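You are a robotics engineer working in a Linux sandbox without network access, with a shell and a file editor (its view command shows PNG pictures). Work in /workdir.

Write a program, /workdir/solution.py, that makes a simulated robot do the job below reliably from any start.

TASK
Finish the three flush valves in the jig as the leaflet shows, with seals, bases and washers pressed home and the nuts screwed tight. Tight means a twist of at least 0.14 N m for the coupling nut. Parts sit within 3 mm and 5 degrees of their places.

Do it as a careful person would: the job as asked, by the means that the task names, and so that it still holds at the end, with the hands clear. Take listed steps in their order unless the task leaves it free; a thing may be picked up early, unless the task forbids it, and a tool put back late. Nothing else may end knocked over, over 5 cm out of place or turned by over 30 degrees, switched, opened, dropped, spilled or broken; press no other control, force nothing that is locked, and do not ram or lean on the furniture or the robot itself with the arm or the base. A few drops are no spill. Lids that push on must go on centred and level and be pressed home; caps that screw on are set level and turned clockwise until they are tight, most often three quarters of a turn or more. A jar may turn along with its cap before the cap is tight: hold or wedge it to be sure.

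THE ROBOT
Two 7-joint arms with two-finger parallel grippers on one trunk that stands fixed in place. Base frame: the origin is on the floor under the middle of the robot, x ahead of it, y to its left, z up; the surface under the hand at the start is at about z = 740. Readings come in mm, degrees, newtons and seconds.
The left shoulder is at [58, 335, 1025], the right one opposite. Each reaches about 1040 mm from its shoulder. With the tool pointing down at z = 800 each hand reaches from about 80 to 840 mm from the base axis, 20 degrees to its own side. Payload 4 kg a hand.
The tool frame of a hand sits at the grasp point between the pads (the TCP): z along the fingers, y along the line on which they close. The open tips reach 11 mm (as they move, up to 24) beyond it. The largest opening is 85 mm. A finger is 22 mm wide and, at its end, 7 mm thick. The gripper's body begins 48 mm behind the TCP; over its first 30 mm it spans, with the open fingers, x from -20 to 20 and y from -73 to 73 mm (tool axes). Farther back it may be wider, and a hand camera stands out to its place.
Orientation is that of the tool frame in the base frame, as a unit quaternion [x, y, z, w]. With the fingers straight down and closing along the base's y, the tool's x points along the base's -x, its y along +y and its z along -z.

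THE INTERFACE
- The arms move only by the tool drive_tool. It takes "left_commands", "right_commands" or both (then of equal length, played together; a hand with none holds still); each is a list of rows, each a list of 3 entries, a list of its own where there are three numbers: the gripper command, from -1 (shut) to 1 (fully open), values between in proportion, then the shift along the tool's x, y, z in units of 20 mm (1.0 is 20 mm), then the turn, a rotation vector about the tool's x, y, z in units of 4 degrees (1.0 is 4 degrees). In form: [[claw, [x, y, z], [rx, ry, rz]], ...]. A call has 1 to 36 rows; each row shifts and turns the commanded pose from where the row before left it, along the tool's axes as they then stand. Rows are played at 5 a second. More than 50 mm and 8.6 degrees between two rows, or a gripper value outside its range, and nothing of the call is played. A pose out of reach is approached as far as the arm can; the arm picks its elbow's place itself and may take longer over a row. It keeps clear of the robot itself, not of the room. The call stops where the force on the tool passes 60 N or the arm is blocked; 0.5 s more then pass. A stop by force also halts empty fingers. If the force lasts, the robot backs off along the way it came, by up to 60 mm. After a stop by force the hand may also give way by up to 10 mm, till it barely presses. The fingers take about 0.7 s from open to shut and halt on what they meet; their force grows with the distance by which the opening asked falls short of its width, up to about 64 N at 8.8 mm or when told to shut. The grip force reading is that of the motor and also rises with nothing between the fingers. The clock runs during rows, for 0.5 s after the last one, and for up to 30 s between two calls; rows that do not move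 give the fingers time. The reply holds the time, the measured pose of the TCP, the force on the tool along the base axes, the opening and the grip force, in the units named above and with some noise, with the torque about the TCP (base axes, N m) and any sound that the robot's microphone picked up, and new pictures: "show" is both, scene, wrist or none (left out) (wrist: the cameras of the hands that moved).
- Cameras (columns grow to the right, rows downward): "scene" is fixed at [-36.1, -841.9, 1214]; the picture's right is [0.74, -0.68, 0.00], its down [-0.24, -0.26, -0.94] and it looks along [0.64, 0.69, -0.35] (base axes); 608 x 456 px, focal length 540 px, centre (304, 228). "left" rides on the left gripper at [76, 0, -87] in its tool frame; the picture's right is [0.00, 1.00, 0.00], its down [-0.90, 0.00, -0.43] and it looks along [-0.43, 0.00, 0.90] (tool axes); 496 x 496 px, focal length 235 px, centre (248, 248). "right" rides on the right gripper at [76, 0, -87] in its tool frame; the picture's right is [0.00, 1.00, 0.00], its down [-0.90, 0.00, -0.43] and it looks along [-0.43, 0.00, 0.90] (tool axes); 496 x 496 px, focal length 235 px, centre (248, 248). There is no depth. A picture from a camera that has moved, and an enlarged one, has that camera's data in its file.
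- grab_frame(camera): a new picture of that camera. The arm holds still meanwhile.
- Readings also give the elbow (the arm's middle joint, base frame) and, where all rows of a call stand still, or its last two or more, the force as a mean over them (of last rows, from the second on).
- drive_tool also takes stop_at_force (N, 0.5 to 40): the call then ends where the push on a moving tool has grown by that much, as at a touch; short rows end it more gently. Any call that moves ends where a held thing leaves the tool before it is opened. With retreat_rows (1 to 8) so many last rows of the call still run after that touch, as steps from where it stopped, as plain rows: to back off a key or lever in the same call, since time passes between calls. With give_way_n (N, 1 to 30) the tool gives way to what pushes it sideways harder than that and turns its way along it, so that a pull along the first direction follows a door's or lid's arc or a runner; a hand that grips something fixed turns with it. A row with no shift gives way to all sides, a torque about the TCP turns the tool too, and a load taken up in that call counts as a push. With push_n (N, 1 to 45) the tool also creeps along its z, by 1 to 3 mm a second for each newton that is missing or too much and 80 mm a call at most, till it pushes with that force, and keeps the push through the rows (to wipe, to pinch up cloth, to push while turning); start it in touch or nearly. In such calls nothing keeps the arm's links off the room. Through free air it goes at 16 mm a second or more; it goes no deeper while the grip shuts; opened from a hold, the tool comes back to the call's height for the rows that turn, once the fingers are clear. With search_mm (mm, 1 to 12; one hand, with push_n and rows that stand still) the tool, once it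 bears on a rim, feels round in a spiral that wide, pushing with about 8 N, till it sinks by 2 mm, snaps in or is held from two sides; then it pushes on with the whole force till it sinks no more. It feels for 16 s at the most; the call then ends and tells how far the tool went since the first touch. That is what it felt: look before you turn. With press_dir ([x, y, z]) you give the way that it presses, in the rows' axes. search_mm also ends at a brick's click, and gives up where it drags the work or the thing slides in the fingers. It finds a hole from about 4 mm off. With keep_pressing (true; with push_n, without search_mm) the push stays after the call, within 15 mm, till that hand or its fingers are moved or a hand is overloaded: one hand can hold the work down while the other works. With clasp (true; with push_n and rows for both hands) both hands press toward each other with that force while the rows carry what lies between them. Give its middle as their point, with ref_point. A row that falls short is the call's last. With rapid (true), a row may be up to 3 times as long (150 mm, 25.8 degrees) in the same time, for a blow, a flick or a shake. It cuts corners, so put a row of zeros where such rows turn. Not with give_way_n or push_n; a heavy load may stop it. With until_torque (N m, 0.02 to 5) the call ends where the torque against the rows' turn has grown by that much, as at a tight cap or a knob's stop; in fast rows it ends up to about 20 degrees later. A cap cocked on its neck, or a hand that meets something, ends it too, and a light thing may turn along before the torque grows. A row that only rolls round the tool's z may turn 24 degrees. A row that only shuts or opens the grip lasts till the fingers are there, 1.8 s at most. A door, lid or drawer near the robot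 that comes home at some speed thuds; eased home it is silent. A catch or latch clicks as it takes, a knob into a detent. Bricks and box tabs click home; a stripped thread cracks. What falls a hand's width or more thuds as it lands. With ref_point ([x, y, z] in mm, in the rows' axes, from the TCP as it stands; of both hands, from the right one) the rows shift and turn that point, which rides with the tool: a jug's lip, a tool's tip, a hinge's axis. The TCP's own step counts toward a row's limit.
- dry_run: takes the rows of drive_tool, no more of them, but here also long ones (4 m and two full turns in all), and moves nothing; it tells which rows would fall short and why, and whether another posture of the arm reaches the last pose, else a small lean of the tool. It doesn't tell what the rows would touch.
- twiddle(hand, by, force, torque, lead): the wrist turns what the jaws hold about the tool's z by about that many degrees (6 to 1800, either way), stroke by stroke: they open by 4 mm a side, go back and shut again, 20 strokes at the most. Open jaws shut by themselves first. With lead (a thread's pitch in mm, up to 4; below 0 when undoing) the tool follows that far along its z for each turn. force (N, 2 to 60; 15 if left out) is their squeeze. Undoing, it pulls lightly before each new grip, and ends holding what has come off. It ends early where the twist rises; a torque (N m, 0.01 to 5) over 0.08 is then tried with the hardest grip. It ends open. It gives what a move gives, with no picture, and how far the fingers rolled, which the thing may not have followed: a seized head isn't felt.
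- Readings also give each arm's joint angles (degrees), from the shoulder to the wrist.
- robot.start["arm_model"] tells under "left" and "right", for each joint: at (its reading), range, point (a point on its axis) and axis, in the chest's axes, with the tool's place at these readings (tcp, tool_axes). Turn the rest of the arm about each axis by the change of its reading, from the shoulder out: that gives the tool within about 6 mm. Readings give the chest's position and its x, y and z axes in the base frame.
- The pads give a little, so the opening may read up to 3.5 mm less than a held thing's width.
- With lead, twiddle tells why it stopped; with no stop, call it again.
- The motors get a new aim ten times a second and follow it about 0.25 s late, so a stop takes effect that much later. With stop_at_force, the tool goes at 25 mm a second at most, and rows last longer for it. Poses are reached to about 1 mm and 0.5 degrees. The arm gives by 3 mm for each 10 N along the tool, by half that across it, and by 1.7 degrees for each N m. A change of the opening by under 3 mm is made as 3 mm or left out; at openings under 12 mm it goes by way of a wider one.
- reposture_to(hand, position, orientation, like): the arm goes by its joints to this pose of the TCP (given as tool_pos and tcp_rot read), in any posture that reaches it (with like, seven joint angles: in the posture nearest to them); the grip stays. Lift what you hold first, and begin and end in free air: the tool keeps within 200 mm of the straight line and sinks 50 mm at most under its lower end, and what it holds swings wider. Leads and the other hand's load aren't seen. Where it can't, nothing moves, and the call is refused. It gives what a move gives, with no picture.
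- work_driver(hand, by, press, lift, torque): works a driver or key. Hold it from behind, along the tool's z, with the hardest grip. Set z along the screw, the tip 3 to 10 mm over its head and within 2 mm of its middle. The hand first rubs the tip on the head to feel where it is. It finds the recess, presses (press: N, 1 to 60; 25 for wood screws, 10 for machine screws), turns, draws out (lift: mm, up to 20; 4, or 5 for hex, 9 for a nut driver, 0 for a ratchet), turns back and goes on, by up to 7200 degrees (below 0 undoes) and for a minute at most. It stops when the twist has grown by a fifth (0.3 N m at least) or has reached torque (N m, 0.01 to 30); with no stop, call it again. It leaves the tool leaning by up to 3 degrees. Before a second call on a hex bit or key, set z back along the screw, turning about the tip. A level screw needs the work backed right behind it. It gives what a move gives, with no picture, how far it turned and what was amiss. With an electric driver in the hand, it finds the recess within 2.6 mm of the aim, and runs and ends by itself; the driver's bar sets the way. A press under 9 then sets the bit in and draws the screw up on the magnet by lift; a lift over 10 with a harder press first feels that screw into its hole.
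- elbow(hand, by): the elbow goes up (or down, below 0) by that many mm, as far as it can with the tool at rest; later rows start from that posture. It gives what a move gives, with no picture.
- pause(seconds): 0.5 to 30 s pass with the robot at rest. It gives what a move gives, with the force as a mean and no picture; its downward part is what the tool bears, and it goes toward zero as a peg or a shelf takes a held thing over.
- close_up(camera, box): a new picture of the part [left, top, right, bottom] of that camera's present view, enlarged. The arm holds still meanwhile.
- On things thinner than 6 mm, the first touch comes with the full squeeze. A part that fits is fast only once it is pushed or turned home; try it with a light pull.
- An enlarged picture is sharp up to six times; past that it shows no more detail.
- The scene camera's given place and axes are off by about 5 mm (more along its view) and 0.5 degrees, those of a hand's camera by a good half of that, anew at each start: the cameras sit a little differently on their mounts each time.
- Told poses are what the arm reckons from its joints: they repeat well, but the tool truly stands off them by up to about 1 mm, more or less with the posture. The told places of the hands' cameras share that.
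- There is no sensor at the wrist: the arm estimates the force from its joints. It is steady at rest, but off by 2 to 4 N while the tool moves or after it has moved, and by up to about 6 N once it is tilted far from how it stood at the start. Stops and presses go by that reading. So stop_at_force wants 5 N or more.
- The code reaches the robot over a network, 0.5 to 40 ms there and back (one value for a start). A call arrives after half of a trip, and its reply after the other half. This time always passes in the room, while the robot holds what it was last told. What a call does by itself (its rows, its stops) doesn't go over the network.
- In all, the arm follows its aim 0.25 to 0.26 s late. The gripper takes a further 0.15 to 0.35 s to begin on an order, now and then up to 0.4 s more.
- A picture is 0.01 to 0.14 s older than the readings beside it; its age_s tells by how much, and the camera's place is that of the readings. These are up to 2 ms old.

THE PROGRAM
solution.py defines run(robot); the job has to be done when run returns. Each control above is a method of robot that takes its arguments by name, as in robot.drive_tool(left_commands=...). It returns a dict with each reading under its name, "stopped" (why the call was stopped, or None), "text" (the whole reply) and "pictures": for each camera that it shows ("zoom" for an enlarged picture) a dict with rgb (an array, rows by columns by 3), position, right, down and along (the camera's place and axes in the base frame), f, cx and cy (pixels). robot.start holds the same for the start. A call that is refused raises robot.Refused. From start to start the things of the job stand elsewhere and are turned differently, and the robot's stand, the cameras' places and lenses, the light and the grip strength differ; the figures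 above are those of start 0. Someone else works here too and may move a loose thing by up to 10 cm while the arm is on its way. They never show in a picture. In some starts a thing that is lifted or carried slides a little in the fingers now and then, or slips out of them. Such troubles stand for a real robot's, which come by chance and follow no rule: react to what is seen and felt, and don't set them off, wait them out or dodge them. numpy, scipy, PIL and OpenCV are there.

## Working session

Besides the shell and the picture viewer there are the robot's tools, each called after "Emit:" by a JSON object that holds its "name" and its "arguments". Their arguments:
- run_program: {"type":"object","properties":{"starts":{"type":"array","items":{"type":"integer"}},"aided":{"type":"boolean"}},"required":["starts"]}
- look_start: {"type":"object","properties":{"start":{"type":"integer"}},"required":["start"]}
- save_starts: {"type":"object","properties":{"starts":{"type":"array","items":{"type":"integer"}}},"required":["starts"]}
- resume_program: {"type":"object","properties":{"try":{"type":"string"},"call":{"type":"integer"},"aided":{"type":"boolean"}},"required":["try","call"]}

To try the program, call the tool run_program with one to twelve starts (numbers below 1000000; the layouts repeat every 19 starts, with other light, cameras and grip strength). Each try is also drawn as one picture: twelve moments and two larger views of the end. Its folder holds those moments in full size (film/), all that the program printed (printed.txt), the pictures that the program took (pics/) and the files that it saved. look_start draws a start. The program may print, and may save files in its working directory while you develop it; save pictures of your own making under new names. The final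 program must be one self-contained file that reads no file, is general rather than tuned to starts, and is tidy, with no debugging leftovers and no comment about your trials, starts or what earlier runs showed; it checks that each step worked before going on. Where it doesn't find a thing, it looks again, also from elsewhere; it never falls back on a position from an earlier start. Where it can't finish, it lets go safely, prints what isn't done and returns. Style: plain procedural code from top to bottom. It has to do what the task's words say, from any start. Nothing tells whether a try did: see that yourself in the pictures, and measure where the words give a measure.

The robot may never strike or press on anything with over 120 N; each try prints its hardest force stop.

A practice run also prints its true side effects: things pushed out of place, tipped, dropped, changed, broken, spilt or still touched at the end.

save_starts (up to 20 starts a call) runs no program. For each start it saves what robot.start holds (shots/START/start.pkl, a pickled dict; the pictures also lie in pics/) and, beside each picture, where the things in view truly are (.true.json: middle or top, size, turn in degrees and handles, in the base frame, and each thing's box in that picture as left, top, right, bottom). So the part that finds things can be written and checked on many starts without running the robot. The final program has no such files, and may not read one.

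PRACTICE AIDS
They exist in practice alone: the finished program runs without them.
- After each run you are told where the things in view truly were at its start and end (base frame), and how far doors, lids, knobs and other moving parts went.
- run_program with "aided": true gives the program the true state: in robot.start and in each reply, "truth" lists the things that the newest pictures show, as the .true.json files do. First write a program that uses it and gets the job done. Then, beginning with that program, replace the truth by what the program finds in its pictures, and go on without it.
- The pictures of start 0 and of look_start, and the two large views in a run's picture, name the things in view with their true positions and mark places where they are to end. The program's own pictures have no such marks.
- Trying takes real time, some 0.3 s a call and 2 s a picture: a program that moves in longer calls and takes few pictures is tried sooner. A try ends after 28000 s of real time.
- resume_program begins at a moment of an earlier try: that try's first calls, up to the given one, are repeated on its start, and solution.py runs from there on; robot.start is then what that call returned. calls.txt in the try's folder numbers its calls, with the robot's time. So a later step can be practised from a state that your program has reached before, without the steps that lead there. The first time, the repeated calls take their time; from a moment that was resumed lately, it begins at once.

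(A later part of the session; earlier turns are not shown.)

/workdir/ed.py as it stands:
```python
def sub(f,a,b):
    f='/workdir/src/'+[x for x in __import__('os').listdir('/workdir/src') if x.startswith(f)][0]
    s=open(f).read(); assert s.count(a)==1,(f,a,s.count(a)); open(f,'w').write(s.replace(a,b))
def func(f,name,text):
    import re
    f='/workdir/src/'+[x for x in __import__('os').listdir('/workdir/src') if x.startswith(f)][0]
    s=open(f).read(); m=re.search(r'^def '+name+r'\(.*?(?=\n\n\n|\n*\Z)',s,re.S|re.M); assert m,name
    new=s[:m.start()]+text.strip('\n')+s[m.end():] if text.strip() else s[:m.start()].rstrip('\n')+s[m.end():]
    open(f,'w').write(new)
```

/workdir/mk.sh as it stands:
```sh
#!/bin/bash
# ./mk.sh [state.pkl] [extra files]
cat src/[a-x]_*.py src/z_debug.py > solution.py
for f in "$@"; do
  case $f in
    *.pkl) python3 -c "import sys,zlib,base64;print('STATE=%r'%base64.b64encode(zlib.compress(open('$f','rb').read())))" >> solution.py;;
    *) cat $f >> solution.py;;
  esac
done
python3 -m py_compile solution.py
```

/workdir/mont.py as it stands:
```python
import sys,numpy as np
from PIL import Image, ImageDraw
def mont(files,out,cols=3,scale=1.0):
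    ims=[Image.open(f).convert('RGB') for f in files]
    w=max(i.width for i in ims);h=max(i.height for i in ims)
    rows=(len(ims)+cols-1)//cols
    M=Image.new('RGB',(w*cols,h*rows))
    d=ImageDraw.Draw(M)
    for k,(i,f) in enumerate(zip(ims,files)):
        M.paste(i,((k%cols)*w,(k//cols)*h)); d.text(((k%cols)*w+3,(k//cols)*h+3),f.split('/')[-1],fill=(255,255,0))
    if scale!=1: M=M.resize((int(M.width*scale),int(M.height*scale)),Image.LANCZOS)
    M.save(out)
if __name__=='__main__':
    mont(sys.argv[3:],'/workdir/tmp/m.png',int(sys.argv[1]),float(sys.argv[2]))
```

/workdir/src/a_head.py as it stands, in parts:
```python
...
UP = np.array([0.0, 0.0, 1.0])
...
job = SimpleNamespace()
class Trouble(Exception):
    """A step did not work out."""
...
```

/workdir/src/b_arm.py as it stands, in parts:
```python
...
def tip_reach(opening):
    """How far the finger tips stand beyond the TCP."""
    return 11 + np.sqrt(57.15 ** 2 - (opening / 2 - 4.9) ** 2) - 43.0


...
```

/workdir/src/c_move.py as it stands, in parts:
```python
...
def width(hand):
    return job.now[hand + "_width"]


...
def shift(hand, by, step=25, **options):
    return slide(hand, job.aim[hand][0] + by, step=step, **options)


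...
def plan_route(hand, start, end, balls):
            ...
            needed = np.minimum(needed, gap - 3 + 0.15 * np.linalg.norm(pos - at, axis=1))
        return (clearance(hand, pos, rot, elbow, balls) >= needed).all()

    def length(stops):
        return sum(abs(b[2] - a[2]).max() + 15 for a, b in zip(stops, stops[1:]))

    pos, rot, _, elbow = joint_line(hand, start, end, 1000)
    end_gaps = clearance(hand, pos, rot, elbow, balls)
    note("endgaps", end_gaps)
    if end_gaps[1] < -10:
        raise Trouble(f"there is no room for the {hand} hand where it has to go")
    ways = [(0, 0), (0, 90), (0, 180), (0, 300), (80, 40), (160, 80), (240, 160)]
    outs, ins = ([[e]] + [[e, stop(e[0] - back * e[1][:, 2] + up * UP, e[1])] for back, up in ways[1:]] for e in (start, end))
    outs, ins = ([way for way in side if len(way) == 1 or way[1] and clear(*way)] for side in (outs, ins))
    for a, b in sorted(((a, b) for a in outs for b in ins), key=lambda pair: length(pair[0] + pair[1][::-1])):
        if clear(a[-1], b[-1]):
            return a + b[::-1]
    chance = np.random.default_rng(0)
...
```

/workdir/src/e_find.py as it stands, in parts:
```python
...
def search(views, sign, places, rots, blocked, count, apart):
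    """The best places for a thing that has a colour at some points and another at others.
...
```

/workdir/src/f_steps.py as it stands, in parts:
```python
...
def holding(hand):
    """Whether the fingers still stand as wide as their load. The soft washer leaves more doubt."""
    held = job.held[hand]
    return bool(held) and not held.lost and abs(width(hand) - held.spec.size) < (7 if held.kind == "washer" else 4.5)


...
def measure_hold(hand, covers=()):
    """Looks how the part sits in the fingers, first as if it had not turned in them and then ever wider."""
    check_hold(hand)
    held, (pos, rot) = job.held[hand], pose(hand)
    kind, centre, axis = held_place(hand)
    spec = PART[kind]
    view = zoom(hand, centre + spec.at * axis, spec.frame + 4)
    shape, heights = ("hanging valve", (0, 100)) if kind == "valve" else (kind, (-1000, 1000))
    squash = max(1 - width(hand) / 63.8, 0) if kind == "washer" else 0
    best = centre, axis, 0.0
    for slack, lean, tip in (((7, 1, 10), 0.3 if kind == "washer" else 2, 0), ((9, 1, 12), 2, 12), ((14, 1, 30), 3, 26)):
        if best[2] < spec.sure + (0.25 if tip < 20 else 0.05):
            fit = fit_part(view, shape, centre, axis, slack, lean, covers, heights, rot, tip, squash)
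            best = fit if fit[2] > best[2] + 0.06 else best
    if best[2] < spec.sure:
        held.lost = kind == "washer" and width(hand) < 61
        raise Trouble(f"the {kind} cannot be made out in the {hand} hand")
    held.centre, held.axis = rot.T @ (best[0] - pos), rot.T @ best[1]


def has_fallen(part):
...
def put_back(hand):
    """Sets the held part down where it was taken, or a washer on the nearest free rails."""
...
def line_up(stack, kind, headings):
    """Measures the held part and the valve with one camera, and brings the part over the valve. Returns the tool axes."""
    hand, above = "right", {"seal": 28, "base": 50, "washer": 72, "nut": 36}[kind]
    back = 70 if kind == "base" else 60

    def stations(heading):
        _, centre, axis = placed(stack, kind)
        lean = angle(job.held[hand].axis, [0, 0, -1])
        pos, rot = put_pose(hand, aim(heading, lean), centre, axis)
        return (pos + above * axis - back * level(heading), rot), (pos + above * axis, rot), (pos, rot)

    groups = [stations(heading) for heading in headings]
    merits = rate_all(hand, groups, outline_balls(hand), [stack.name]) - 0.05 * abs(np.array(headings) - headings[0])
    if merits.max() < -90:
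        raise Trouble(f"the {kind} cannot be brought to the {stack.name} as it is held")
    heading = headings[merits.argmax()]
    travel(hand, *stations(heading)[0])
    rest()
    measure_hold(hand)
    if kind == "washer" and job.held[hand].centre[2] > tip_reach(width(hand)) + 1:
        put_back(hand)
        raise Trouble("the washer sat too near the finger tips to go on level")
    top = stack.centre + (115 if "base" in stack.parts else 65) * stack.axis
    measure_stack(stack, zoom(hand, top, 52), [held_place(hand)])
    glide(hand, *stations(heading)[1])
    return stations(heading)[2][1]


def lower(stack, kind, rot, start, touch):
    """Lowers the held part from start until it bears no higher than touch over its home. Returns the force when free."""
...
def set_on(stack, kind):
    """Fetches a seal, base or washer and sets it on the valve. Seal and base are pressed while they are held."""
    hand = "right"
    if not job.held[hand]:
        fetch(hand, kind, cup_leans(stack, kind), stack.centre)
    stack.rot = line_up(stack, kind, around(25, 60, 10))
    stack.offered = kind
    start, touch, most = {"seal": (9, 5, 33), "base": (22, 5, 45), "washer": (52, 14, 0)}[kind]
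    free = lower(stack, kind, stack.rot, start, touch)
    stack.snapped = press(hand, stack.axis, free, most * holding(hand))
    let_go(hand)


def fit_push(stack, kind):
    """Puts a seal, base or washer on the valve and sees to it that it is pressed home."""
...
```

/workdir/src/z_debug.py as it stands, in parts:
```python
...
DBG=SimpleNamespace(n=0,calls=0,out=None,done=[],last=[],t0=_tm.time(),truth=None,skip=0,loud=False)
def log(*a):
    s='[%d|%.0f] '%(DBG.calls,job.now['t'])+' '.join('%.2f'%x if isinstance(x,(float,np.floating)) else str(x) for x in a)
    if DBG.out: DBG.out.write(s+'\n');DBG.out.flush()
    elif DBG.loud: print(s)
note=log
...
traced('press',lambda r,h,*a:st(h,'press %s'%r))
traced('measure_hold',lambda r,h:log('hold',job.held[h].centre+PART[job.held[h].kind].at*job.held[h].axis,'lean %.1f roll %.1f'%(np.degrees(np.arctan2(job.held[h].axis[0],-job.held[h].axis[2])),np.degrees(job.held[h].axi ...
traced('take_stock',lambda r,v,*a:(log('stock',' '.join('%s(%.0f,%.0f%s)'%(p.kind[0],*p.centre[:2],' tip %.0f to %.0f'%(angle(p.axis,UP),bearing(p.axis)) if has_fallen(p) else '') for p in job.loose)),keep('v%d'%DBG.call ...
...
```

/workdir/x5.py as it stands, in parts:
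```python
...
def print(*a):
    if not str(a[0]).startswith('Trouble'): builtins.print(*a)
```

```bash
cd /workdir && python3 mont.py 4 0.6 runs/051_start132/o032* runs/051_start132/o035* runs/051_start132/o036* runs/051_start132/o037* | tail -1; grep -v "endgaps\| far " runs/051_start132/log.txt | awk -F'[][|]' '$2>=30&&$2<=72' | sed -E 's/ aim-.* F / F /; s/ q \[.*//' | cut -c1-150 | tail -22
```

```text
[34|86] travel l [539.3 264.7 999.7] hd 3 ln -6 F [-1.1, -0.5, 0.6] w 85.10 ff 0.10
[36|87] stock v(522,264) v(497,487) v(507,375) b(599,-311) b(786,-241) b(734,-373) n(466,-522) n(682,-166) n(718,-19) s(330,-390) s(336,-173) s(334,-2
[36|87]   plan valve 0 -8 hd 3 ln -11
[36|87]   plan valve 1 0 hd -3 ln -11
[36|87]   plan valve 2 -8 hd -0 ln -11
[37|92] travel l [548.8 265.4 856.7] hd 3 ln -11 F [0.5, -0.4, -1.0] w 85.10 ff 0.00
[39|93] fit valve [522.8 263.8 776.4] moved [ 0.9 -0.1  0.9] axis [57.1  3.1] share 0.86 o1 
[45|101] grip 55 l [549.6 264.4 777.8] hd 3 ln -11 F [0.3, -0.1, 0.7] w 68.50 ff 54.40
[50|114] travel l [ 549.1  -74.3 1141.8] hd -100 ln 75 F [-0.3, -3.7, 3.0] w 68.50 ff 55.00
[52|116] hold [ 0.2  0.3 -0.6] lean 74.7 roll -0.1
[58|132] grip 85 l [549.8 -74.9 935.9] hd -100 ln 75 F [-1.3, -5.3, 3.6] w 85.10 ff 0.00
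[59|132] fit valve [549.9 -74.6 909.7] moved [ 0.1 -0.7  0.2] axis [-0.  -0.1] share 0.70 o2 
[64|145] travel r [428.9 -51.  852.9] hd -15 ln 45 F [0.9, -0.3, -1.0] w 85.10 ff 0.10
[66|146] fit valve [550.1 -75.2 908.6] moved [-0.  -0.  -0.9] axis [-0. -0.] share 0.86 o3 
[66|146] loop -159.0 merit 0.84 o4
[68|149] grip 64 l [550.  -74.5 936.1] hd -69 ln 75 F [0.7, -1.6, 3.8] w 68.80 ff 31.70
[70|152] grip 85 l [550.1 -74.4 935.9] hd -90 ln 75 F [0.3, -3.7, 3.0] w 85.10 ff 0.00
[71|152] fit valve [550.1 -75.1 908.5] moved [ 0.   0.1 -1. ] axis [-0. -0.] share 0.85 o5 
[71|152] loop 179.5 merit 0.59 o6
[72|153] ===== fit_valve middle valve real 217 cpu 27
[72|153]   plan valve 0 0 hd -3 ln -11
[72|153]   plan valve 1 -8 hd -0 ln -11
```

View /workdir/tmp/m.png

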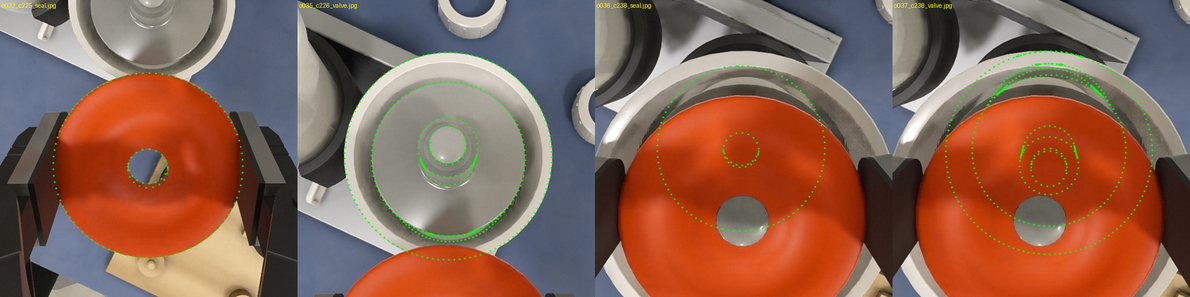

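```bash
cd /workdir && cat > hd.py <<'E'
import re,sys,glob,numpy as np
out={}
for d in sorted(sum((glob.glob(f'runs/{a}_*') for a in sys.argv[1:]),[])):
    L=[l for l in open(d+'/log.txt').read().split('\n') if 'endgaps' not in l]
    for i,l in enumerate(L):
        m=re.search(r'\] hold \[(.*?)\] lean (\S+) roll (\S+)',l)
        if not m: continue
        k=re.search(r'(fit|far) (hanging valve|\w+)',L[i-1])[2]
        out.setdefault(k,[]).append((*map(float,m[1].split()),float(m[2]),float(m[3]),d[5:]))
for k,v in out.items():
    a=np.array([x[:5] for x in v]);med=np.median(a,0);print(k,len(v),'med',med,'sd',np.round(1.48*np.median(abs(a-med),0),1))
    for x in v:
        if np.linalg.norm((np.array(x[:3])-med[:3])[[0,2]])>3.5: print('    ',x)
E
python3 hd.py 043 047 051
```

```text
hanging valve 109 med [ 0.5  0.   0.7 74.4 -0.1] sd [0.7 0.6 0.7 0.1 0.4]
     (6.6, 0.0, 5.4, 75.4, -0.3, '043_start100')
seal 108 med [-1.95  0.   13.   25.4  -0.2 ] sd [1.  0.9 0.6 0.3 1.5]
     (-0.5, 1.0, 3.2, 20.4, -0.5, '051_start132')
base 104 med [ 0.1  0.1  6.1 25.1  0. ] sd [0.6 0.9 0.4 0.1 0.1]
     (-3.3, 0.5, 10.7, 35.0, 0.1, '047_start114')
     (-3.1, 0.5, 10.9, 26.0, 0.1, '047_start115')
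     (-2.5, -1.3, 12.1, 26.1, -0.1, '051_start126')
washer 99 med [-5.5 -0.2 12.2 25.   0. ] sd [1.  0.9 0.7 0.1 0.1]
     (-7.5, -0.4, 8.6, 21.6, -0.0, '047_start112')
nut 98 med [-0.7 -0.1 11.6 22.9 -0.1] sd [0.4 0.9 0.6 0.9 0.3]
     (2.4, -0.8, 8.1, 25.1, -0.3, '043_start103')
     (-0.7, -0.1, 7.5, 23.4, -0.3, '043_start107')
```

```bash
cd /workdir && python3 - <<'E'
from ed import *
sub('f_','''    if kind == "washer" and job.held[hand].centre[2] > tip_reach(width(hand)) + 1:
        put_back(hand)
        raise Trouble("the washer sat too near the finger tips to go on level")
''','''    # A washer held by the very tips tilts on the thread; tips that reach far past a seal catch in the valve's rim.
    beyond = [-11, 0, tip_reach(width(hand))] - job.held[hand].centre
    if kind == "washer" and beyond[2] < -1 or kind == "seal" and beyond @ job.held[hand].axis < -14.5:
        put_back(hand)
        raise Trouble(f"the {kind} had slid too far in the fingers")
''')
sub('f_','''    free = lower(stack, kind, stack.rot, start, touch)
''','''    free = lower(stack, kind, stack.rot, start, touch)
    # A seal that misses its post stops no higher than one that meets it, so only a look tells whether it has slid.
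    if kind == "seal" and holding(hand) and "snap" not in job.sounds and measure_hold(hand) > 3:
        shift(hand, 25 * UP, 8)
        raise Trouble("the seal has slid in the fingers")
''')
sub('f_','''    held.centre, held.axis = rot.T @ (best[0] - pos), rot.T @ best[1]
''','''    held.centre, held.axis = rot.T @ (best[0] - pos), rot.T @ best[1]
    return np.linalg.norm(best[0] - centre)
''')
sub('f_','''first as if it had not turned in them and then ever wider."""''','''first as if it had not turned in them and then ever wider.

    Returns how far it is from where it was thought to be."""''')
sub('z_',"lambda r,h:log('hold',","lambda r,h:log('slid %.1f'%r) or log('hold',")
sub('c_','''    note("endgaps", end_gaps)
''','')
E
sed -i "s/if 'endgaps' not in l\]/if 'endgaps' not in l and '] slid' not in l]/" hd.py
grep -E "stroke |TROUB|pop|snap|straighten|=====" runs/051_start124/log.txt | tail -42 | cut -c1-110 | awk 'NR>=14' | head -24;  grep -E "straighten|=====" runs/051_start127/log.txt | tail -16 | cut -c1-110
```

```text
[666|1196] stroke 948.85 0.02 0.73 [ 498.3   31.1 1058.2] 4.80
[670|1205] stroke 1048.84 -0.04 0.17 [ 497.4   31.3 1051.8] 4.80
[675|1214] stroke 1094.79 0.29 0 [ 498.8   29.7 1056.5] 4.80
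[680|1220] stroke 1101.58 0.30 0 [ 498.7   30.3 1057.5] 4.80
[684|1224] ===== straighten middle valve real 1640 cpu 117
[689|1230] straighten [-1.2 -2.3 -0. ] -2.00
[700|1239] straighten [-0.8 -0.4 -0. ] -0.50
[701|1243] ===== fit_nut left valve real 1671 cpu 122
[742|1318]    >> drive_tool heard: pop | stopped in row 7 (right hand): the force on the tool changed by as mu
[744|1323]    >> drive_tool heard: snap F [-1.3, -2.7, 1.6] 
[744|1324] stroke 69.92 0.02 5.61 [ 493.8  135.1 1062.1] 68.10
[744|1324] TROUBLE the base has come loose on the left valve 
[747|1328] ===== fit_nut left valve real 1860 cpu 129
[776|1376] stroke 49.82 0.02 4.66 [ 492.   134.2 1061.6] 68.50
[780|1386] stroke 149.46 0.02 4.11 [ 492.5  134.5 1058.8] 68.50
[784|1396] stroke 249.05 -0.00 3.56 [ 492.   134.5 1058.4] 68.50
[788|1407] stroke 349.57 0.06 3.00 [ 492.8  134.9 1056.5] 68.50
[792|1416] stroke 449.63 0.05 2.44 [ 492.6  134.1 1056.9] 68.50
[796|1427] stroke 549.16 0.06 1.89 [ 491.5  135.4 1053.8] 68.50
[800|1436] stroke 649.05 0.02 1.33 [ 491.9  133.9 1059.1] 68.50
[804|1447] stroke 748.82 0.04 0.78 [ 492.8  133.9 1055.1] 68.10
[808|1457] stroke 848.58 0.04 0.23 [ 492.8  133.8 1054.9] 68.10
[812|1466] stroke 948.40 0.04 0 [ 493.   134.  1054.3] 68.10
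[817|1476] stroke 1024.25 0.37 0 [ 491.8  133.3 1054. ] 68.10
[403|670] ===== fit_push middle valve washer real 731 cpu 81
[450|742] ===== fit_push right valve washer real 805 cpu 86
[493|806] ===== fit_nut right valve real 866 cpu 90
[586|995] ===== straighten right valve real 1161 cpu 97
[591|999] straighten [-0.2 -2.2 -0. ] -2.00
[600|1007] straighten [-0.1 -2.2 -0. ] -0.50
[610|1016] straighten [ 0.1 -1.5 -0. ] 0.50
[611|1018] ===== fit_nut middle valve real 1188 cpu 100
[749|1281] ===== straighten middle valve real 1787 cpu 109
[754|1284] straighten [-1.8 -4.4 -0. ] -8.01
[765|1296] straighten [-0.2 -0.9 -0. ] -1.50
[766|1299] ===== fit_nut left valve real 1823 cpu 114
[879|1520] ===== straighten left valve real 2246 cpu 119
[888|1543] straighten [ 0.8 -0.7 -0. ] -6.50
[898|1553] straighten [ 0.1 -0.7 -0. ] 0.00
[899|1555] ===== withdraw real 2281 cpu 123
```

```bash
cd /workdir && cat > x7.py <<'E'
_att=attempt
def attempt(step,*a):
    if len(DBG.done)>=12 and not DBG.skip and step is not withdraw: return False
    return _att(step,*a)
E
./mk.sh runs/051_start132/state_206.pkl x7.py
```

```text
(no output)
```

Emit:
{"name": "resume_program", "arguments": {"try": "051_start132", "call": 206}}

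```text
start 132: the program ran to its end; ended at 556 s after 104 calls; force stops 0; side effects: none; picture: runs/052_start132/film.png
truly, at the start (base frame, mm): unsealed flush valve middle [499.0, 485.0, 776.0], turned -91.0 degrees; unsealed flush valve middle [511.0, 374.0, 776.0], turned -88.0 degrees; unsealed flush valve middle [523.0, 263.0, 776.0], turned -85.0 degrees; orange seal middle [334.0, -172.0, 761.0], turned -91.0 degrees; valve base middle [787.0, -239.0, 782.0], turned -108.0 degrees; rubber washer middle [424.0, -174.0, 759.0], turned -91.0 degrees; coupling nut middle [719.0, -16.0, 750.0], turned -47.0 degrees; orange seal middle [332.0, -280.0, 761.0], turned -91.0 degrees; valve base middle [600.0, -309.0, 782.0], turned -71.0 degrees; rubber washer middle [422.0, -282.0, 759.0], turned -91.0 degrees; coupling nut middle [682.0, -164.0, 750.0], turned 20.0 degrees; orange seal middle [330.0, -388.0, 761.0], turned -91.0 degrees; valve base middle [735.0, -371.0, 782.0], turned -134.0 degrees; rubber washer middle [420.0, -390.0, 759.0], turned -91.0 degrees; coupling nut middle [467.0, -520.0, 750.0], turned 92.0 degrees; unsealed valve stem middle [511.0, 262.0, 775.0], slid to -0.0 (shut 0.0, open -32.0)
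truly, at the end (base frame, mm): unsealed flush valve middle [550.0, 135.0, 909.0], turned 179.0 degrees; unsealed flush valve middle [550.0, 30.0, 909.0], turned -179.0 degrees; unsealed flush valve middle [550.0, -75.0, 909.0], turned 179.0 degrees; orange seal middle [550.0, 135.0, 987.0], turned 4.0 degrees; valve base middle [550.0, 135.0, 1003.0], turned -99.0 degrees; rubber washer middle [424.0, -174.0, 759.0], turned -91.0 degrees; coupling nut middle [719.0, -16.0, 750.0], turned -47.0 degrees; orange seal middle [551.0, 29.0, 987.0], turned 164.0 degrees; valve base middle [551.0, 29.0, 1003.0], turned -66.0 degrees; rubber washer middle [422.0, -282.0, 759.0], turned -91.0 degrees; coupling nut middle [682.0, -164.0, 750.0], turned 20.0 degrees; orange seal middle [549.0, -76.0, 987.0], turned 172.0 degrees; valve base middle [735.0, -371.0, 782.0], turned -134.0 degrees; rubber washer middle [420.0, -390.0, 759.0], turned -91.0 degrees; coupling nut middle [467.0, -520.0, 750.0], turned 92.0 degrees; unsealed valve stem middle [549.0, 135.0, 896.0], slid to -0.4 (shut 0.0, open -32.0)
truly, parts that move: unsealed valve stem slides from 0 (shut) to -32 (open) mm: -0 at the start, -32 to -0 on the way, -0.4 at the end
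Not done: pressing the base onto the right valve; pressing the washer onto the left valve; pressing the washer onto the middle valve; pressing the washer onto the right valve; screwing the nut onto the right valve; setting the right valve straight; screwing the nut onto the middle valve; setting the middle valve straight; screwing the nut onto the left valve; setting the left valve straight.
steps done 13 real 576 s
```

```bash
cd /workdir && grep -v "endgaps\| far \|plan\|stock" runs/052_start132/log.txt | sed -E 's/ aim-.* F / F /; s/ q \[.*//' | cut -c1-150 | head -44 | tail -36
```

```text
[224|425] slid 6.0
[224|425] hold [-1.   0.9  7.1] lean 19.7 roll -0.4
[225|425] fit valve [550.3 -76.7 908.4] moved [ 0.2 -1.6 -1.1] axis [-0.2 -0.3] share 0.84 o3 
[225|425] fit valve [550.3 -76.7 908.4] moved [-0.2  0.1 -0. ] axis [-0.2 -0.3] share 0.84 o4 
[225|425] fit valve [550.3 -76.7 908.4] moved [-0.2  0.1  0. ] axis [-0.2 -0.3] share 0.84 o5 
[229|433] lower 1.2 r [549.2 -76.  993.8] hd 25 ln 20 F [0.3, -1.9, -0.5] w 56.80 ff 52.10
[230|433] fit seal [551.  -76.2 985.8] moved [-0.  -0.1  0.5] axis [-1.5 -0.8] share 0.87 o6 
[230|433] slid 0.5
[230|433] hold [-0.9  1.   6.6] lean 18.8 roll -0.5
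[231|433]    >> drive_tool heard: snap F [-1.2, -2.9, 15.2] 15
[233|437] press True r [548.3 -76.4 992.3] hd 25 ln 20 F [-0.8, -1.5, 1.0] w 56.80 ff 52.70
[234|438] grip 75 r [548.  -76.2 991.5] hd 25 ln 20 F [0.2, -0.5, -1.8] w 75.20 ff 0.00
[237|440] fit seal [549.9 -77.2 984.4] moved [-0.1 -0.1  0.3] axis [-0.5 -0.5] share 1.00 o7 
[237|440] top 0.27
[237|440] ===== fit_push left valve base real 435 cpu 11
[237|440] leans {25: 0, 30: -2, 35: -4, 40: -6, 20: -2, 15: -4}
[239|446] travel r [ 694.2 -273.4  948.3] hd 20 ln 30 F [-0.1, -1.9, -1.1] w 75.20 ff 0.10
[242|453] grip 70 r [ 694.4 -273.6  948.8] hd 20 ln 30 F [-0.2, -1.9, -1.1] w 70.40 ff 0.00
[243|455] travel r [ 783.5 -241.2  852.4] hd 20 ln 25 F [0.3, -1.1, 0.1] w 70.40 ff 0.00
[245|456] fit base [ 787.1 -240.3  739.3] moved [ 1.1  0.2 -0.7] axis [0.  0.1] share 0.89 o8 
[250|463] grip 0 r [ 784.7 -241.5  806.5] hd 20 ln 25 F [0.8, -1.3, -1.6] w 46.10 ff 54.60
[254|470] travel r [ 482.8  102.  1077.7] hd 25 ln 25 F [0.0, -0.4, -0.6] w 45.60 ff 52.60
[256|471] fit base [ 487.6  102.7 1012.2] moved [ 1.6 -0.7  1.1] axis [-1.5 -0.4] share 0.94 o9 
[256|471] slid 2.0
[256|471] hold [0.8 1.1 4.9] lean 23.9 roll -0.1
[257|471] fit valve [549.3 132.8 909.7] moved [-0.5 -0.6  0.3] axis [ 0. -0.] share 0.92 o10 
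[257|471] fit valve [549.3 132.8 909.7] moved [-0.6 -0.3  0. ] axis [ 0.1 -0. ] share 0.97 o11 
[257|471] fit valve [549.3 132.8 909.7] moved [-0.6 -0.3 -0. ] axis [ 0.1 -0. ] share 0.97 o12 
[261|479] lower 1.0 r [ 546.5  132.6 1028.4] hd 25 ln 24 F [0.4, -1.7, 0.7] w 45.60 ff 52.30
[265|484]    >> drive_tool heard: snap F [-4.0, -5.0, 33.1] 33
[268|488] press True r [ 547.5  133.4 1026.8] hd 25 ln 25 F [1.0, -1.0, 2.0] w 45.60 ff 52.60
[269|489] grip 70 r [ 546.   132.4 1024.7] hd 25 ln 25 F [0.9, -0.8, -1.1] w 70.40 ff 0.10
[272|491] fit base [550.3 133.5 961.2] moved [ 0.9  0.7 -0. ] axis [-0.   0.2] share 0.86 o13 
[272|491] top -0.01
[272|491] ===== fit_push middle valve base real 504 cpu 20
[272|491] leans {25: 0, 30: -2, 35: -4, 40: -6, 20: -2, 15: -4, 10: -6}
```

```bash
cd /workdir; ls; wc -l src/*.py; cat mk.sh; ls runs | tail -5
```

```text
__pycache__
c1.py
c2.py
c3.py
c4.py
c5.py
c6.py
c7.py
c8.py
e1.py
e2.py
e3.py
e4.py
ed.py
empty.py
fit0.py
hd.py
holds.py
lg.sh
lib0.py
mk.sh
mont.py
off.py
p1.py
pics
reg.py
runs
shots
solution.py
src
start0
t.py
t1.py
t10.py
t2.py
t3.py
t4.py
t5.py
t6.py
t7.py
t8.py
t9.py
tmp
truth.py
util.py
wl.py
wp.py
x1.py
x10.py
x11.py
x2.py
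x3.py
x4.py
x5.py
x6.py
x7.py
x8.py
x9.py
x_a.py
x_once.py
x_t.py
xc.py
  152 src/a_head.py
  174 src/b_arm.py
  196 src/c_move.py
  243 src/d_see.py
  294 src/e_find.py
  816 src/f_steps.py
  110 src/z_debug.py
 1985 total
#!/bin/bash
# ./mk.sh [state.pkl] [extra files]
cat src/[a-x]_*.py src/z_debug.py > solution.py
for f in "$@"; do
  case $f in
    *.pkl) python3 -c "import sys,zlib,base64;print('STATE=%r'%base64.b64encode(zlib.compress(open('$f','rb').read())))" >> solution.py;;
    *) cat $f >> solution.py;;
  esac
done
python3 -m py_compile solution.py
051_start132
051_start133
051_start134
051_start135
052_start132
```

```bash
cd /workdir; cat src/a_head.py src/b_arm.py
```

```text
"""Assembles three flush valves in their jig: valves, seals, bases, washers, nuts.

Lengths are in mm and angles in degrees. A pose is a pair (position, rotation matrix). A round
part is a pair (centre, axis) with a profile of (radius, height) corners. The hands work with
their cameras on top and lean away from the shoulder, which is what brings the jig within reach.
"""
from types import SimpleNamespace

import cv2
import numpy as np
from scipy.optimize import least_squares
from scipy.spatial.transform import Rotation

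HANDS = ("left", "right")
UP = np.array([0.0, 0.0, 1.0])
TABLE = 740.0


def valve_profile(drop):
    """The valve with its stem slid down by drop."""
    cap = [(0, -159), (14.3, -159), (14.3, -130), (12, -130)]
    body = [(12, -59.7), (15.2, -59.7), (15.2, -57.5), (23, -56), (27.5, -53.3), (32.3, -46.5), (33.5, -38), (34.6, 46),
            (38.6, 46), (38.6, 59), (35.4, 59), (34, 57.6), (32, 0), (29.6, 0)]
    post = [(29.6, 53.6), (10, 53.6), (10, 75.7), (6, 75.7), (6, 79.6), (0, 79.6)]
    return [(r, h - drop) for r, h in cap] + body + [(r, h - drop) for r, h in post]


# Profiles of the parts as they stand in the finished valve.
PROFILE = {
    "valve": valve_profile(0),
    "hanging valve": valve_profile(32),
    "seal": [(6.2, 0), (28.4, 0), (28.6, 0.3), (28.7, 3), (28.1, 3.6), (6, 3.7)],
    "base": [(28.1, 0), (33.8, 0), (33.8, 7.3), (38.8, 7.3), (39, 12.6), (28.7, 12.3), (28.7, 29), (38.9, 29), (38.9, 32),
             (23.3, 33.9), (23.2, 81.2), (22.1, 82.7), (19.6, 82.3), (19.3, 28), (28.1, 28)],
    "washer": [(23.7, 0.1), (31.3, 0), (31.7, 0.6), (31.7, 5.3), (31.2, 6), (24.2, 6), (23.8, 5.6)],
    "nut": [(25.3, 0), (28.9, 0), (28.9, 17.4), (28.3, 19.2), (26.6, 20), (20.3, 20), (20.3, 12.3), (25.3, 12.3)],
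}

# The middle line of the loop on the valve's stem, as (radius, height).
LOOP = [(17, -133.7), (46.5, -133.7), (46.5, -156), (17, -156)]

# Each part's colour, rings (radius, height) that have this colour, and rings round it that have not.
LOOKS = {
    "valve": ("white", [(27, -45), (29, -15), (29, 15), (33, 52), (10, -145)],
              [(48, -35), (48, 20), (30, -80), (30, -110), (25, 85)]),
    "seal": ("orange", [(14, 2), (24, 2)], [(35, 2)]),
    "base": ("white", [(21, 81), (19, 64), (19, 48), (33, 31), (34, 10)], [(47, 2), (47, 30), (33, 83)]),
    "washer": ("black", [(27, 4), (28.5, 5)], [(16, 3), (38, 3)]),
    "nut": ("white", [(24.5, 19), (26, 10)], [(35, 1), (35, 19), (9, 10)]),
}

# The parts in the leaflet's order. Heights count from the zero of the part's profile.
#   laid: its height over the table, and tip: its angle to the vertical, as it is laid out
#   home: its height over the valve's middle when assembled; bulk: cylinders (radius, from, to) that hold it
#   at: the height where it is gripped; pads: the same point in the tool frame
#   open, shut: the openings asked for before and in the grip; size: its width in the grip
#   thin: whether it is laid out on the board, which leaves room under it for the finger tips
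#   frame: the radius of a picture that shows it; sure: the least share of its outline that must be found
PART = {
    "valve": SimpleNamespace(laid=35.5, tip=86.5, home=0, at=27, pads=(0, 0, 0), open=85, shut=55, size=68.5, frame=85,
                             sure=0.45, thin=False, bulk=[(35, -60, 46), (39, 46, 59), (10, 59, 80), (15, -159, -60)]),
    "seal": SimpleNamespace(laid=19, tip=0, home=75.7, at=1.5, pads=(-2, 0, 12.5), open=75, shut=48, size=58, frame=45,
                            sure=0.55, thin=True, bulk=[(29, 0, 4)]),
    "base": SimpleNamespace(laid=0, tip=0, home=51.5, at=62, pads=(0, 0, 6), open=70, shut=0, size=46.4, frame=55,
                            sure=0.5, thin=False, bulk=[(39, 0, 35), (23, 35, 83)]),
    "washer": SimpleNamespace(laid=16, tip=0, home=86.5, at=3, pads=(-5.5, 0, 12.7), open=78, shut=56.5, size=59, frame=45,
                              sure=0.55, thin=True, bulk=[(32, 0, 6)]),
    "nut": SimpleNamespace(laid=0, tip=0, home=123.5, at=13, pads=(-1, 0, 11.5), open=78, shut=0, size=58, frame=42,
                           sure=0.5, thin=False, bulk=[(29, 0, 20)]),
}

# What changes for a base or a nut that has fallen: on its side, propped up on something, or upside down.
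FALLEN = {
    "base": [dict(tip=107.7, laid=46.9, pads=(0, 0, 11), open=62, sure=0.4),
             dict(tip=85, laid=38.2, pads=(0, 0, 11), open=62, sure=0.4), dict(tip=180, laid=82.7, at=10, open=85, size=78)],
    "nut": [dict(tip=90, laid=29, pads=(0, 0, 13.5), sure=0.4), dict(tip=180, laid=20, at=7, pads=(0, 0, 13.5))],
}

# A valve in its cup: the heights over the table of its middle and of the seat that it can tip on.
VALVE_HEIGHT, SEAT_HEIGHT = 169.5, 115.0
NUT_PITCH, NUT_TRAVEL = 2.0, 6.0

# The jig: x points from its open front to its back wall, the origin lies under the middle cup.
CUP_PITCH, CUP_RADIUS, CUP_TOP, CUP_FOOT, CUP_HOLE = 105.0, 43.2, 153.5, 103.0, 16.7

# Edges of one half of the open gripper as its own camera sees them, in the tool frame.
GRIPPER_EDGES = [
    (9.69, -48.79, 9.50, 9.52, -43.46, 9.31), (8.10, -42.45, 10.89, -7.94, -42.48, 10.97),
    (-11.10, -42.65, 8.11, -10.90, -42.53, -24.08), (7.34, -55.35, -3.72, 7.15, -55.56, -22.79),
    (16.65, -29.98, -48.05, 16.57, -20.43, -59.21), (17.33, -38.23, -56.39, 17.56, -28.11, -68.24),
    (10.26, -14.57, -48.26, 10.13, -7.93, -48.19), (10.15, -6.81, -48.48, 10.16, -0.83, -50.09),
    (7.06, -66.14, -32.99, 7.23, -60.46, -31.07), (-11.75, -61.73, -41.26, -12.32, -59.87, -58.18),
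]
CAMERA_PLACE = np.array([76.2, 0.0, -86.6])
CAMERA_AXES = np.array([[0, 1, 0], [-0.9026, 0, -0.4305], [-0.4305, 0, 0.9026]]).T

# The robot's own columns as (x, y, top, radius): one under each shoulder and one under its head.
COLUMNS = [(60, 330, 1070, 50), (60, -330, 1070, 50), (-90, 0, 1700, 85)]
job = SimpleNamespace()


class Trouble(Exception):
    """A step did not work out."""


# ---------------------------------------------------------------- geometry

def unit(v):
    v = np.asarray(v, float)
    return v / (np.linalg.norm(v, axis=-1, keepdims=True) + 1e-12)


def turn(axis, degrees):
    return Rotation.from_rotvec(unit(axis) * np.radians(degrees)).as_matrix()


def rotvec(rot):
    return np.degrees(Rotation.from_matrix(rot).as_rotvec())


def swing(a, b):
    """The shortest rotation that takes direction a to direction b."""
    return turn(np.cross(a, b), angle(a, b))


def angle(a, b):
    return np.degrees(np.arccos(np.clip(unit(a) @ unit(b), -1, 1)))


def bearing(v):
    return np.degrees(np.arctan2(v[1], v[0]))


def wrap(degrees):
    return (degrees + 180) % 360 - 180


def level(degrees):
    return np.array([np.cos(np.radians(degrees)), np.sin(np.radians(degrees)), 0.0])


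def axes_about(axis):
    """A rotation matrix whose z is the given axis."""
    z = unit(axis)
    x = unit(np.cross([0, 1, 0] if abs(z[1]) < 0.9 else [1, 0, 0], z))
    return np.column_stack([x, np.cross(z, x), z])


def aim(heading, lean):
    """Tool axes with the fingers leaning from the vertical toward a heading, the camera on top."""
    return turn(UP, heading) @ turn([0, 1, 0], -lean) @ np.diag([1.0, -1.0, -1.0])


# ---------------------------------------------------------------- the arms and their room

def spin_z(t):
    c, s, o = np.cos(t), np.sin(t), np.zeros_like(t)
    return np.stack([c, -s, o, s, c, o, o, o, o + 1], -1).reshape(np.shape(t) + (3, 3))


def spin_y(t):
    c, s, o = np.cos(t), np.sin(t), np.zeros_like(t)
    return np.stack([c, o, s, o, o + 1, o, -s, o, c], -1).reshape(np.shape(t) + (3, 3))


def other(hand):
    return HANDS[hand == "left"]


def read_arm(hand):
    """Reduces the arm's model to a shoulder, an elbow and a wrist."""
    model = job.robot.start["arm_model"][hand]
    shoulder, elbow, wrist = (np.array(model["point"][i]) for i in (1, 3, 5))
    tool = np.array(model["tool_axes"]).T
    along = [UP, elbow - shoulder, wrist - elbow, tool[:, 2]]
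    signs = np.ones(7)
    signs[::2] = [np.sign(np.dot(model["axis"][2 * i], along[i])) for i in range(4)]
    rot = np.eye(3)
    for i, q in enumerate(np.radians(model["at"]) * signs):
        rot = rot @ (spin_y(q) if i % 2 else spin_z(q))
    return SimpleNamespace(
        shoulder=shoulder + job.robot.start["chest position"], upper=np.linalg.norm(along[1]),
        fore=np.linalg.norm(along[2]), hand=np.linalg.norm(model["tcp"] - wrist), signs=signs,
        twist=spin_z(np.radians(bearing((rot.T @ tool)[:, 0]))), range=np.array(model["range"]))


def joint_margin(arm, q):
    """Degrees left before a joint's end or a stretched elbow or wrist."""
    ends = np.minimum(q - arm.range[:, 0], arm.range[:, 1] - q).min(-1)
    return np.minimum(ends, np.minimum(q[..., 5] + 5, q[..., 3] - 12))


def posture(hand, pos, rot):
    """The best elbow-up posture for a pose, as (margin, joint angles, elbow)."""
    arm = job.arm[hand]
    span = pos - rot[:, 2] * arm.hand - arm.shoulder
    length = np.linalg.norm(span)
    bend = (length ** 2 - arm.upper ** 2 - arm.fore ** 2) / (2 * arm.upper * arm.fore)
    if abs(bend) >= 1:
        return -10 - abs(length - arm.upper - arm.fore) / 5, None, arm.shoulder + span * 0.55
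    ahead = (length ** 2 + arm.upper ** 2 - arm.fore ** 2) / (2 * length)
    side = unit(np.cross(UP, span)) * np.sign(arm.shoulder[1])
    above = unit(UP - span * span[2] / length ** 2)
    swivel = np.arange(-20.0, 61, 10)
    out = np.cos(np.radians(swivel))[:, None] * above + np.sin(np.radians(swivel))[:, None] * side
    elbow = ahead * span / length + np.sqrt(arm.upper ** 2 - ahead ** 2) * out
    q = np.zeros((len(swivel), 7))
    q[:, 0], q[:, 1] = np.arctan2(elbow[:, 1], elbow[:, 0]), np.arccos(elbow[:, 2] / arm.upper)
    frame = spin_z(q[:, 0]) @ spin_y(q[:, 1])
    fore = np.einsum("nij,ni->nj", frame, span - elbow)
    q[:, 2], q[:, 3] = np.arctan2(fore[:, 1], fore[:, 0]), np.arccos(bend)
    rest = (frame @ spin_z(q[:, 2]) @ spin_y(q[:, 3])).transpose(0, 2, 1) @ rot @ arm.twist.T
    q[:, 4], q[:, 5] = np.arctan2(rest[:, 1, 2], rest[:, 0, 2]), np.arccos(np.clip(rest[:, 2, 2], -1, 1))
    q[:, 6] = np.arctan2(rest[:, 2, 1], -rest[:, 2, 0])
    q = np.degrees(q) * arm.signs
    margin = joint_margin(arm, q)
    best = np.argmax(np.minimum(margin, 35) - 0.15 * abs(swivel - 15))
    return margin[best], q[best], arm.shoulder + elbow[best]


def forward(hand, q):
    """Tool positions, tool axes and elbows for rows of joint angles."""
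    arm = job.arm[hand]
    t = (np.radians(q) * arm.signs).T
    upper = spin_z(t[0]) @ spin_y(t[1])
    fore = upper @ spin_z(t[2]) @ spin_y(t[3])
    tool = fore @ spin_z(t[4]) @ spin_y(t[5]) @ spin_z(t[6]) @ arm.twist
    elbow = arm.shoulder + arm.upper * upper[..., 2]
    return elbow + arm.fore * fore[..., 2] + arm.hand * tool[..., 2], tool, elbow


def tip_reach(opening):
    """How far the finger tips stand beyond the TCP."""
    return 11 + np.sqrt(57.15 ** 2 - (opening / 2 - 4.9) ** 2) - 43.0


def hand_balls(opening):
    """Balls (x, y, z, radius) that fill the hand, in the tool frame."""
    pad, tip = opening / 2, tip_reach(opening)
    half = [(x, pad + 3.5, tip - z, 3.5) for x in (-7.5, 7.5) for z in (3.5, 18, 33)]
    half += [(x, pad + 9, tip - z, 5) for x in (-3, 3) for z in (13, 28)]
    knuckle = np.array([60.0, -66 - 0.3 * opening])
    for t in (0, 0.33, 0.67, 1):
        y, z = (1 - t) * np.array([pad + 21, tip - 48]) + t * knuckle
        half += [(x, y, z, 9) for x in (-8, 8)]
    half += [(x, y, z, 8) for x in (-10, 10) for y, z in ((pad + 5, tip - 43), (pad / 2 + 9, -55), (7, -57))]
    half += [(0, 20, -85, 28), (58, 28, -153, 20)]
    middle = [(78, 0, -102, 21), (52, 0, -114, 12), (58, 0, -153, 20), (-42, 0, -93, 16), (-42, 0, -115, 16)]
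    middle += [(0, 0, -z, 40) for z in range(120, 260, 35)] + [(0, 0, -290, 50), (0, 0, -320, 52)]
    half = np.array(half)
    return np.vstack([half, half * [1, -1, 1, 1], middle])


def rod(a, b, radius):
    a, b = np.asarray(a, float), np.asarray(b, float)
    return (a + b) / 2, axes_about(b - a), np.array([radius, np.linalg.norm(b - a) / 2])


def box(origin, rot, low, high):
    low, high = np.asarray(low, float), np.asarray(high, float)
    return origin + rot @ (low + high) / 2, rot, (high - low) / 2


def part_solids(kind, centre, axis):
    return [rod(centre + low * axis, centre + high * axis, radius) for radius, low, high in PART[kind].bulk]


def part_balls(kind, centre, axis):
    """Small balls all over a part. A carried valve's stem slides out, and its loop stands off."""
    bulk = PART[kind].bulk + [(45, -191, -135)] * (kind == "valve")
    rings = [arc([0, 0, h], radius - 3, count=10)[0] for radius, low, high in bulk
             for h in np.linspace(low + 3, high - 3, 1 + int((high - low) / 18))]
    points = centre + np.vstack(rings) @ axes_about(axis).T
    return np.column_stack([points, np.full(len(points), 3.0)])


def distance(solid, points):
    """How far the points are from a ball, a rod or a box."""
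    middle, rot, half = solid
    d = abs((points - middle) @ rot)
    if len(half) == 1:
        d = np.linalg.norm(d, axis=1, keepdims=True)
    elif len(half) == 2:
        d = np.column_stack([np.hypot(d[:, 0], d[:, 1]), d[:, 2]])
    d -= half
    return np.linalg.norm(np.maximum(d, 0), axis=1) + np.minimum(d.max(1), 0)


def arm_solids(hand):
    pos, rot = pose(hand)
    elbow, wrist = np.array(job.now[hand + "_elbow"]), pos - rot[:, 2] * job.arm[hand].hand
    return [rod(job.arm[hand].shoulder, elbow, 55), (elbow, rot, np.array([85.0])), rod(elbow, wrist, 55),
            rod(wrist, pos - rot[:, 2] * 100, 50),
            box(pos, rot, (-58, -50, -135), (25, 50, -75)), box(pos, rot, (-20, -75, -95), (20, 75, -25)),
            box(pos, rot, (25, -50, -175), (100, 50, -80)), box(pos, rot, (-12, -55, -25), (12, 55, 22))]


def clearance(hand, pos, rot, elbow, balls, skip=()):
    """For rows of tool poses and elbows, how far hand, load and arm stay from all known things but those in skip.

    Skipping the table lets only the fingers and their load come near it."""
    arm = job.arm[hand]
    wrist = pos - rot[:, :, 2] * arm.hand
    links = [wrist + t * (elbow - wrist) for t in (0.2, 0.4, 0.6, 0.8, 1)] + [(2 * elbow + arm.shoulder) / 3]
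    points = np.concatenate([pos[:, None] + balls[:, :3] @ rot.transpose(0, 2, 1), np.stack(links, 1)], 1)
    radii = np.r_[balls[:, 3], 55, 55, 60, 78, 85, 55]
    gaps = points[..., 2] - TABLE
    gaps[:, np.flatnonzero(balls[:, 2] > -45)] += 1000 * ("table" in skip)
    trunk = [rod((x, y, 0), (x, y, top), radius) for x, y, top, radius in COLUMNS]
    for name, solids in {**job.solids, "arm": arm_solids(other(hand)), "trunk": trunk}.items():
        for solid in () if name in skip else solids:
            gaps = np.minimum(gaps, distance(solid, points.reshape(-1, 3)).reshape(gaps.shape))
    return (gaps - radii).min(1)


def rate(hand, poses, balls, skip=(), gap=12):
    """How good each pose is, by the joints' margin and the clearance. Poses that cannot be taken get below -50."""
    margins, _, elbows = zip(*[posture(hand, *p) for p in poses])
    pos, rot, margins = np.array([p for p, _ in poses]), np.array([r for _, r in poses]), np.array(margins)
    gaps = clearance(hand, pos, rot, np.array(elbows), balls, skip)
    return np.minimum(margins - 20, 0) + 2 * np.minimum(gaps - gap, 0) - 100 * ((margins < 4) | (gaps < 1))


def rate_all(hand, groups, balls, skip=(), gap=12):
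    """The rating of the worst pose in each group."""
    return rate(hand, [p for group in groups for p in group], balls, skip, gap).reshape(len(groups), -1).min(1)
```

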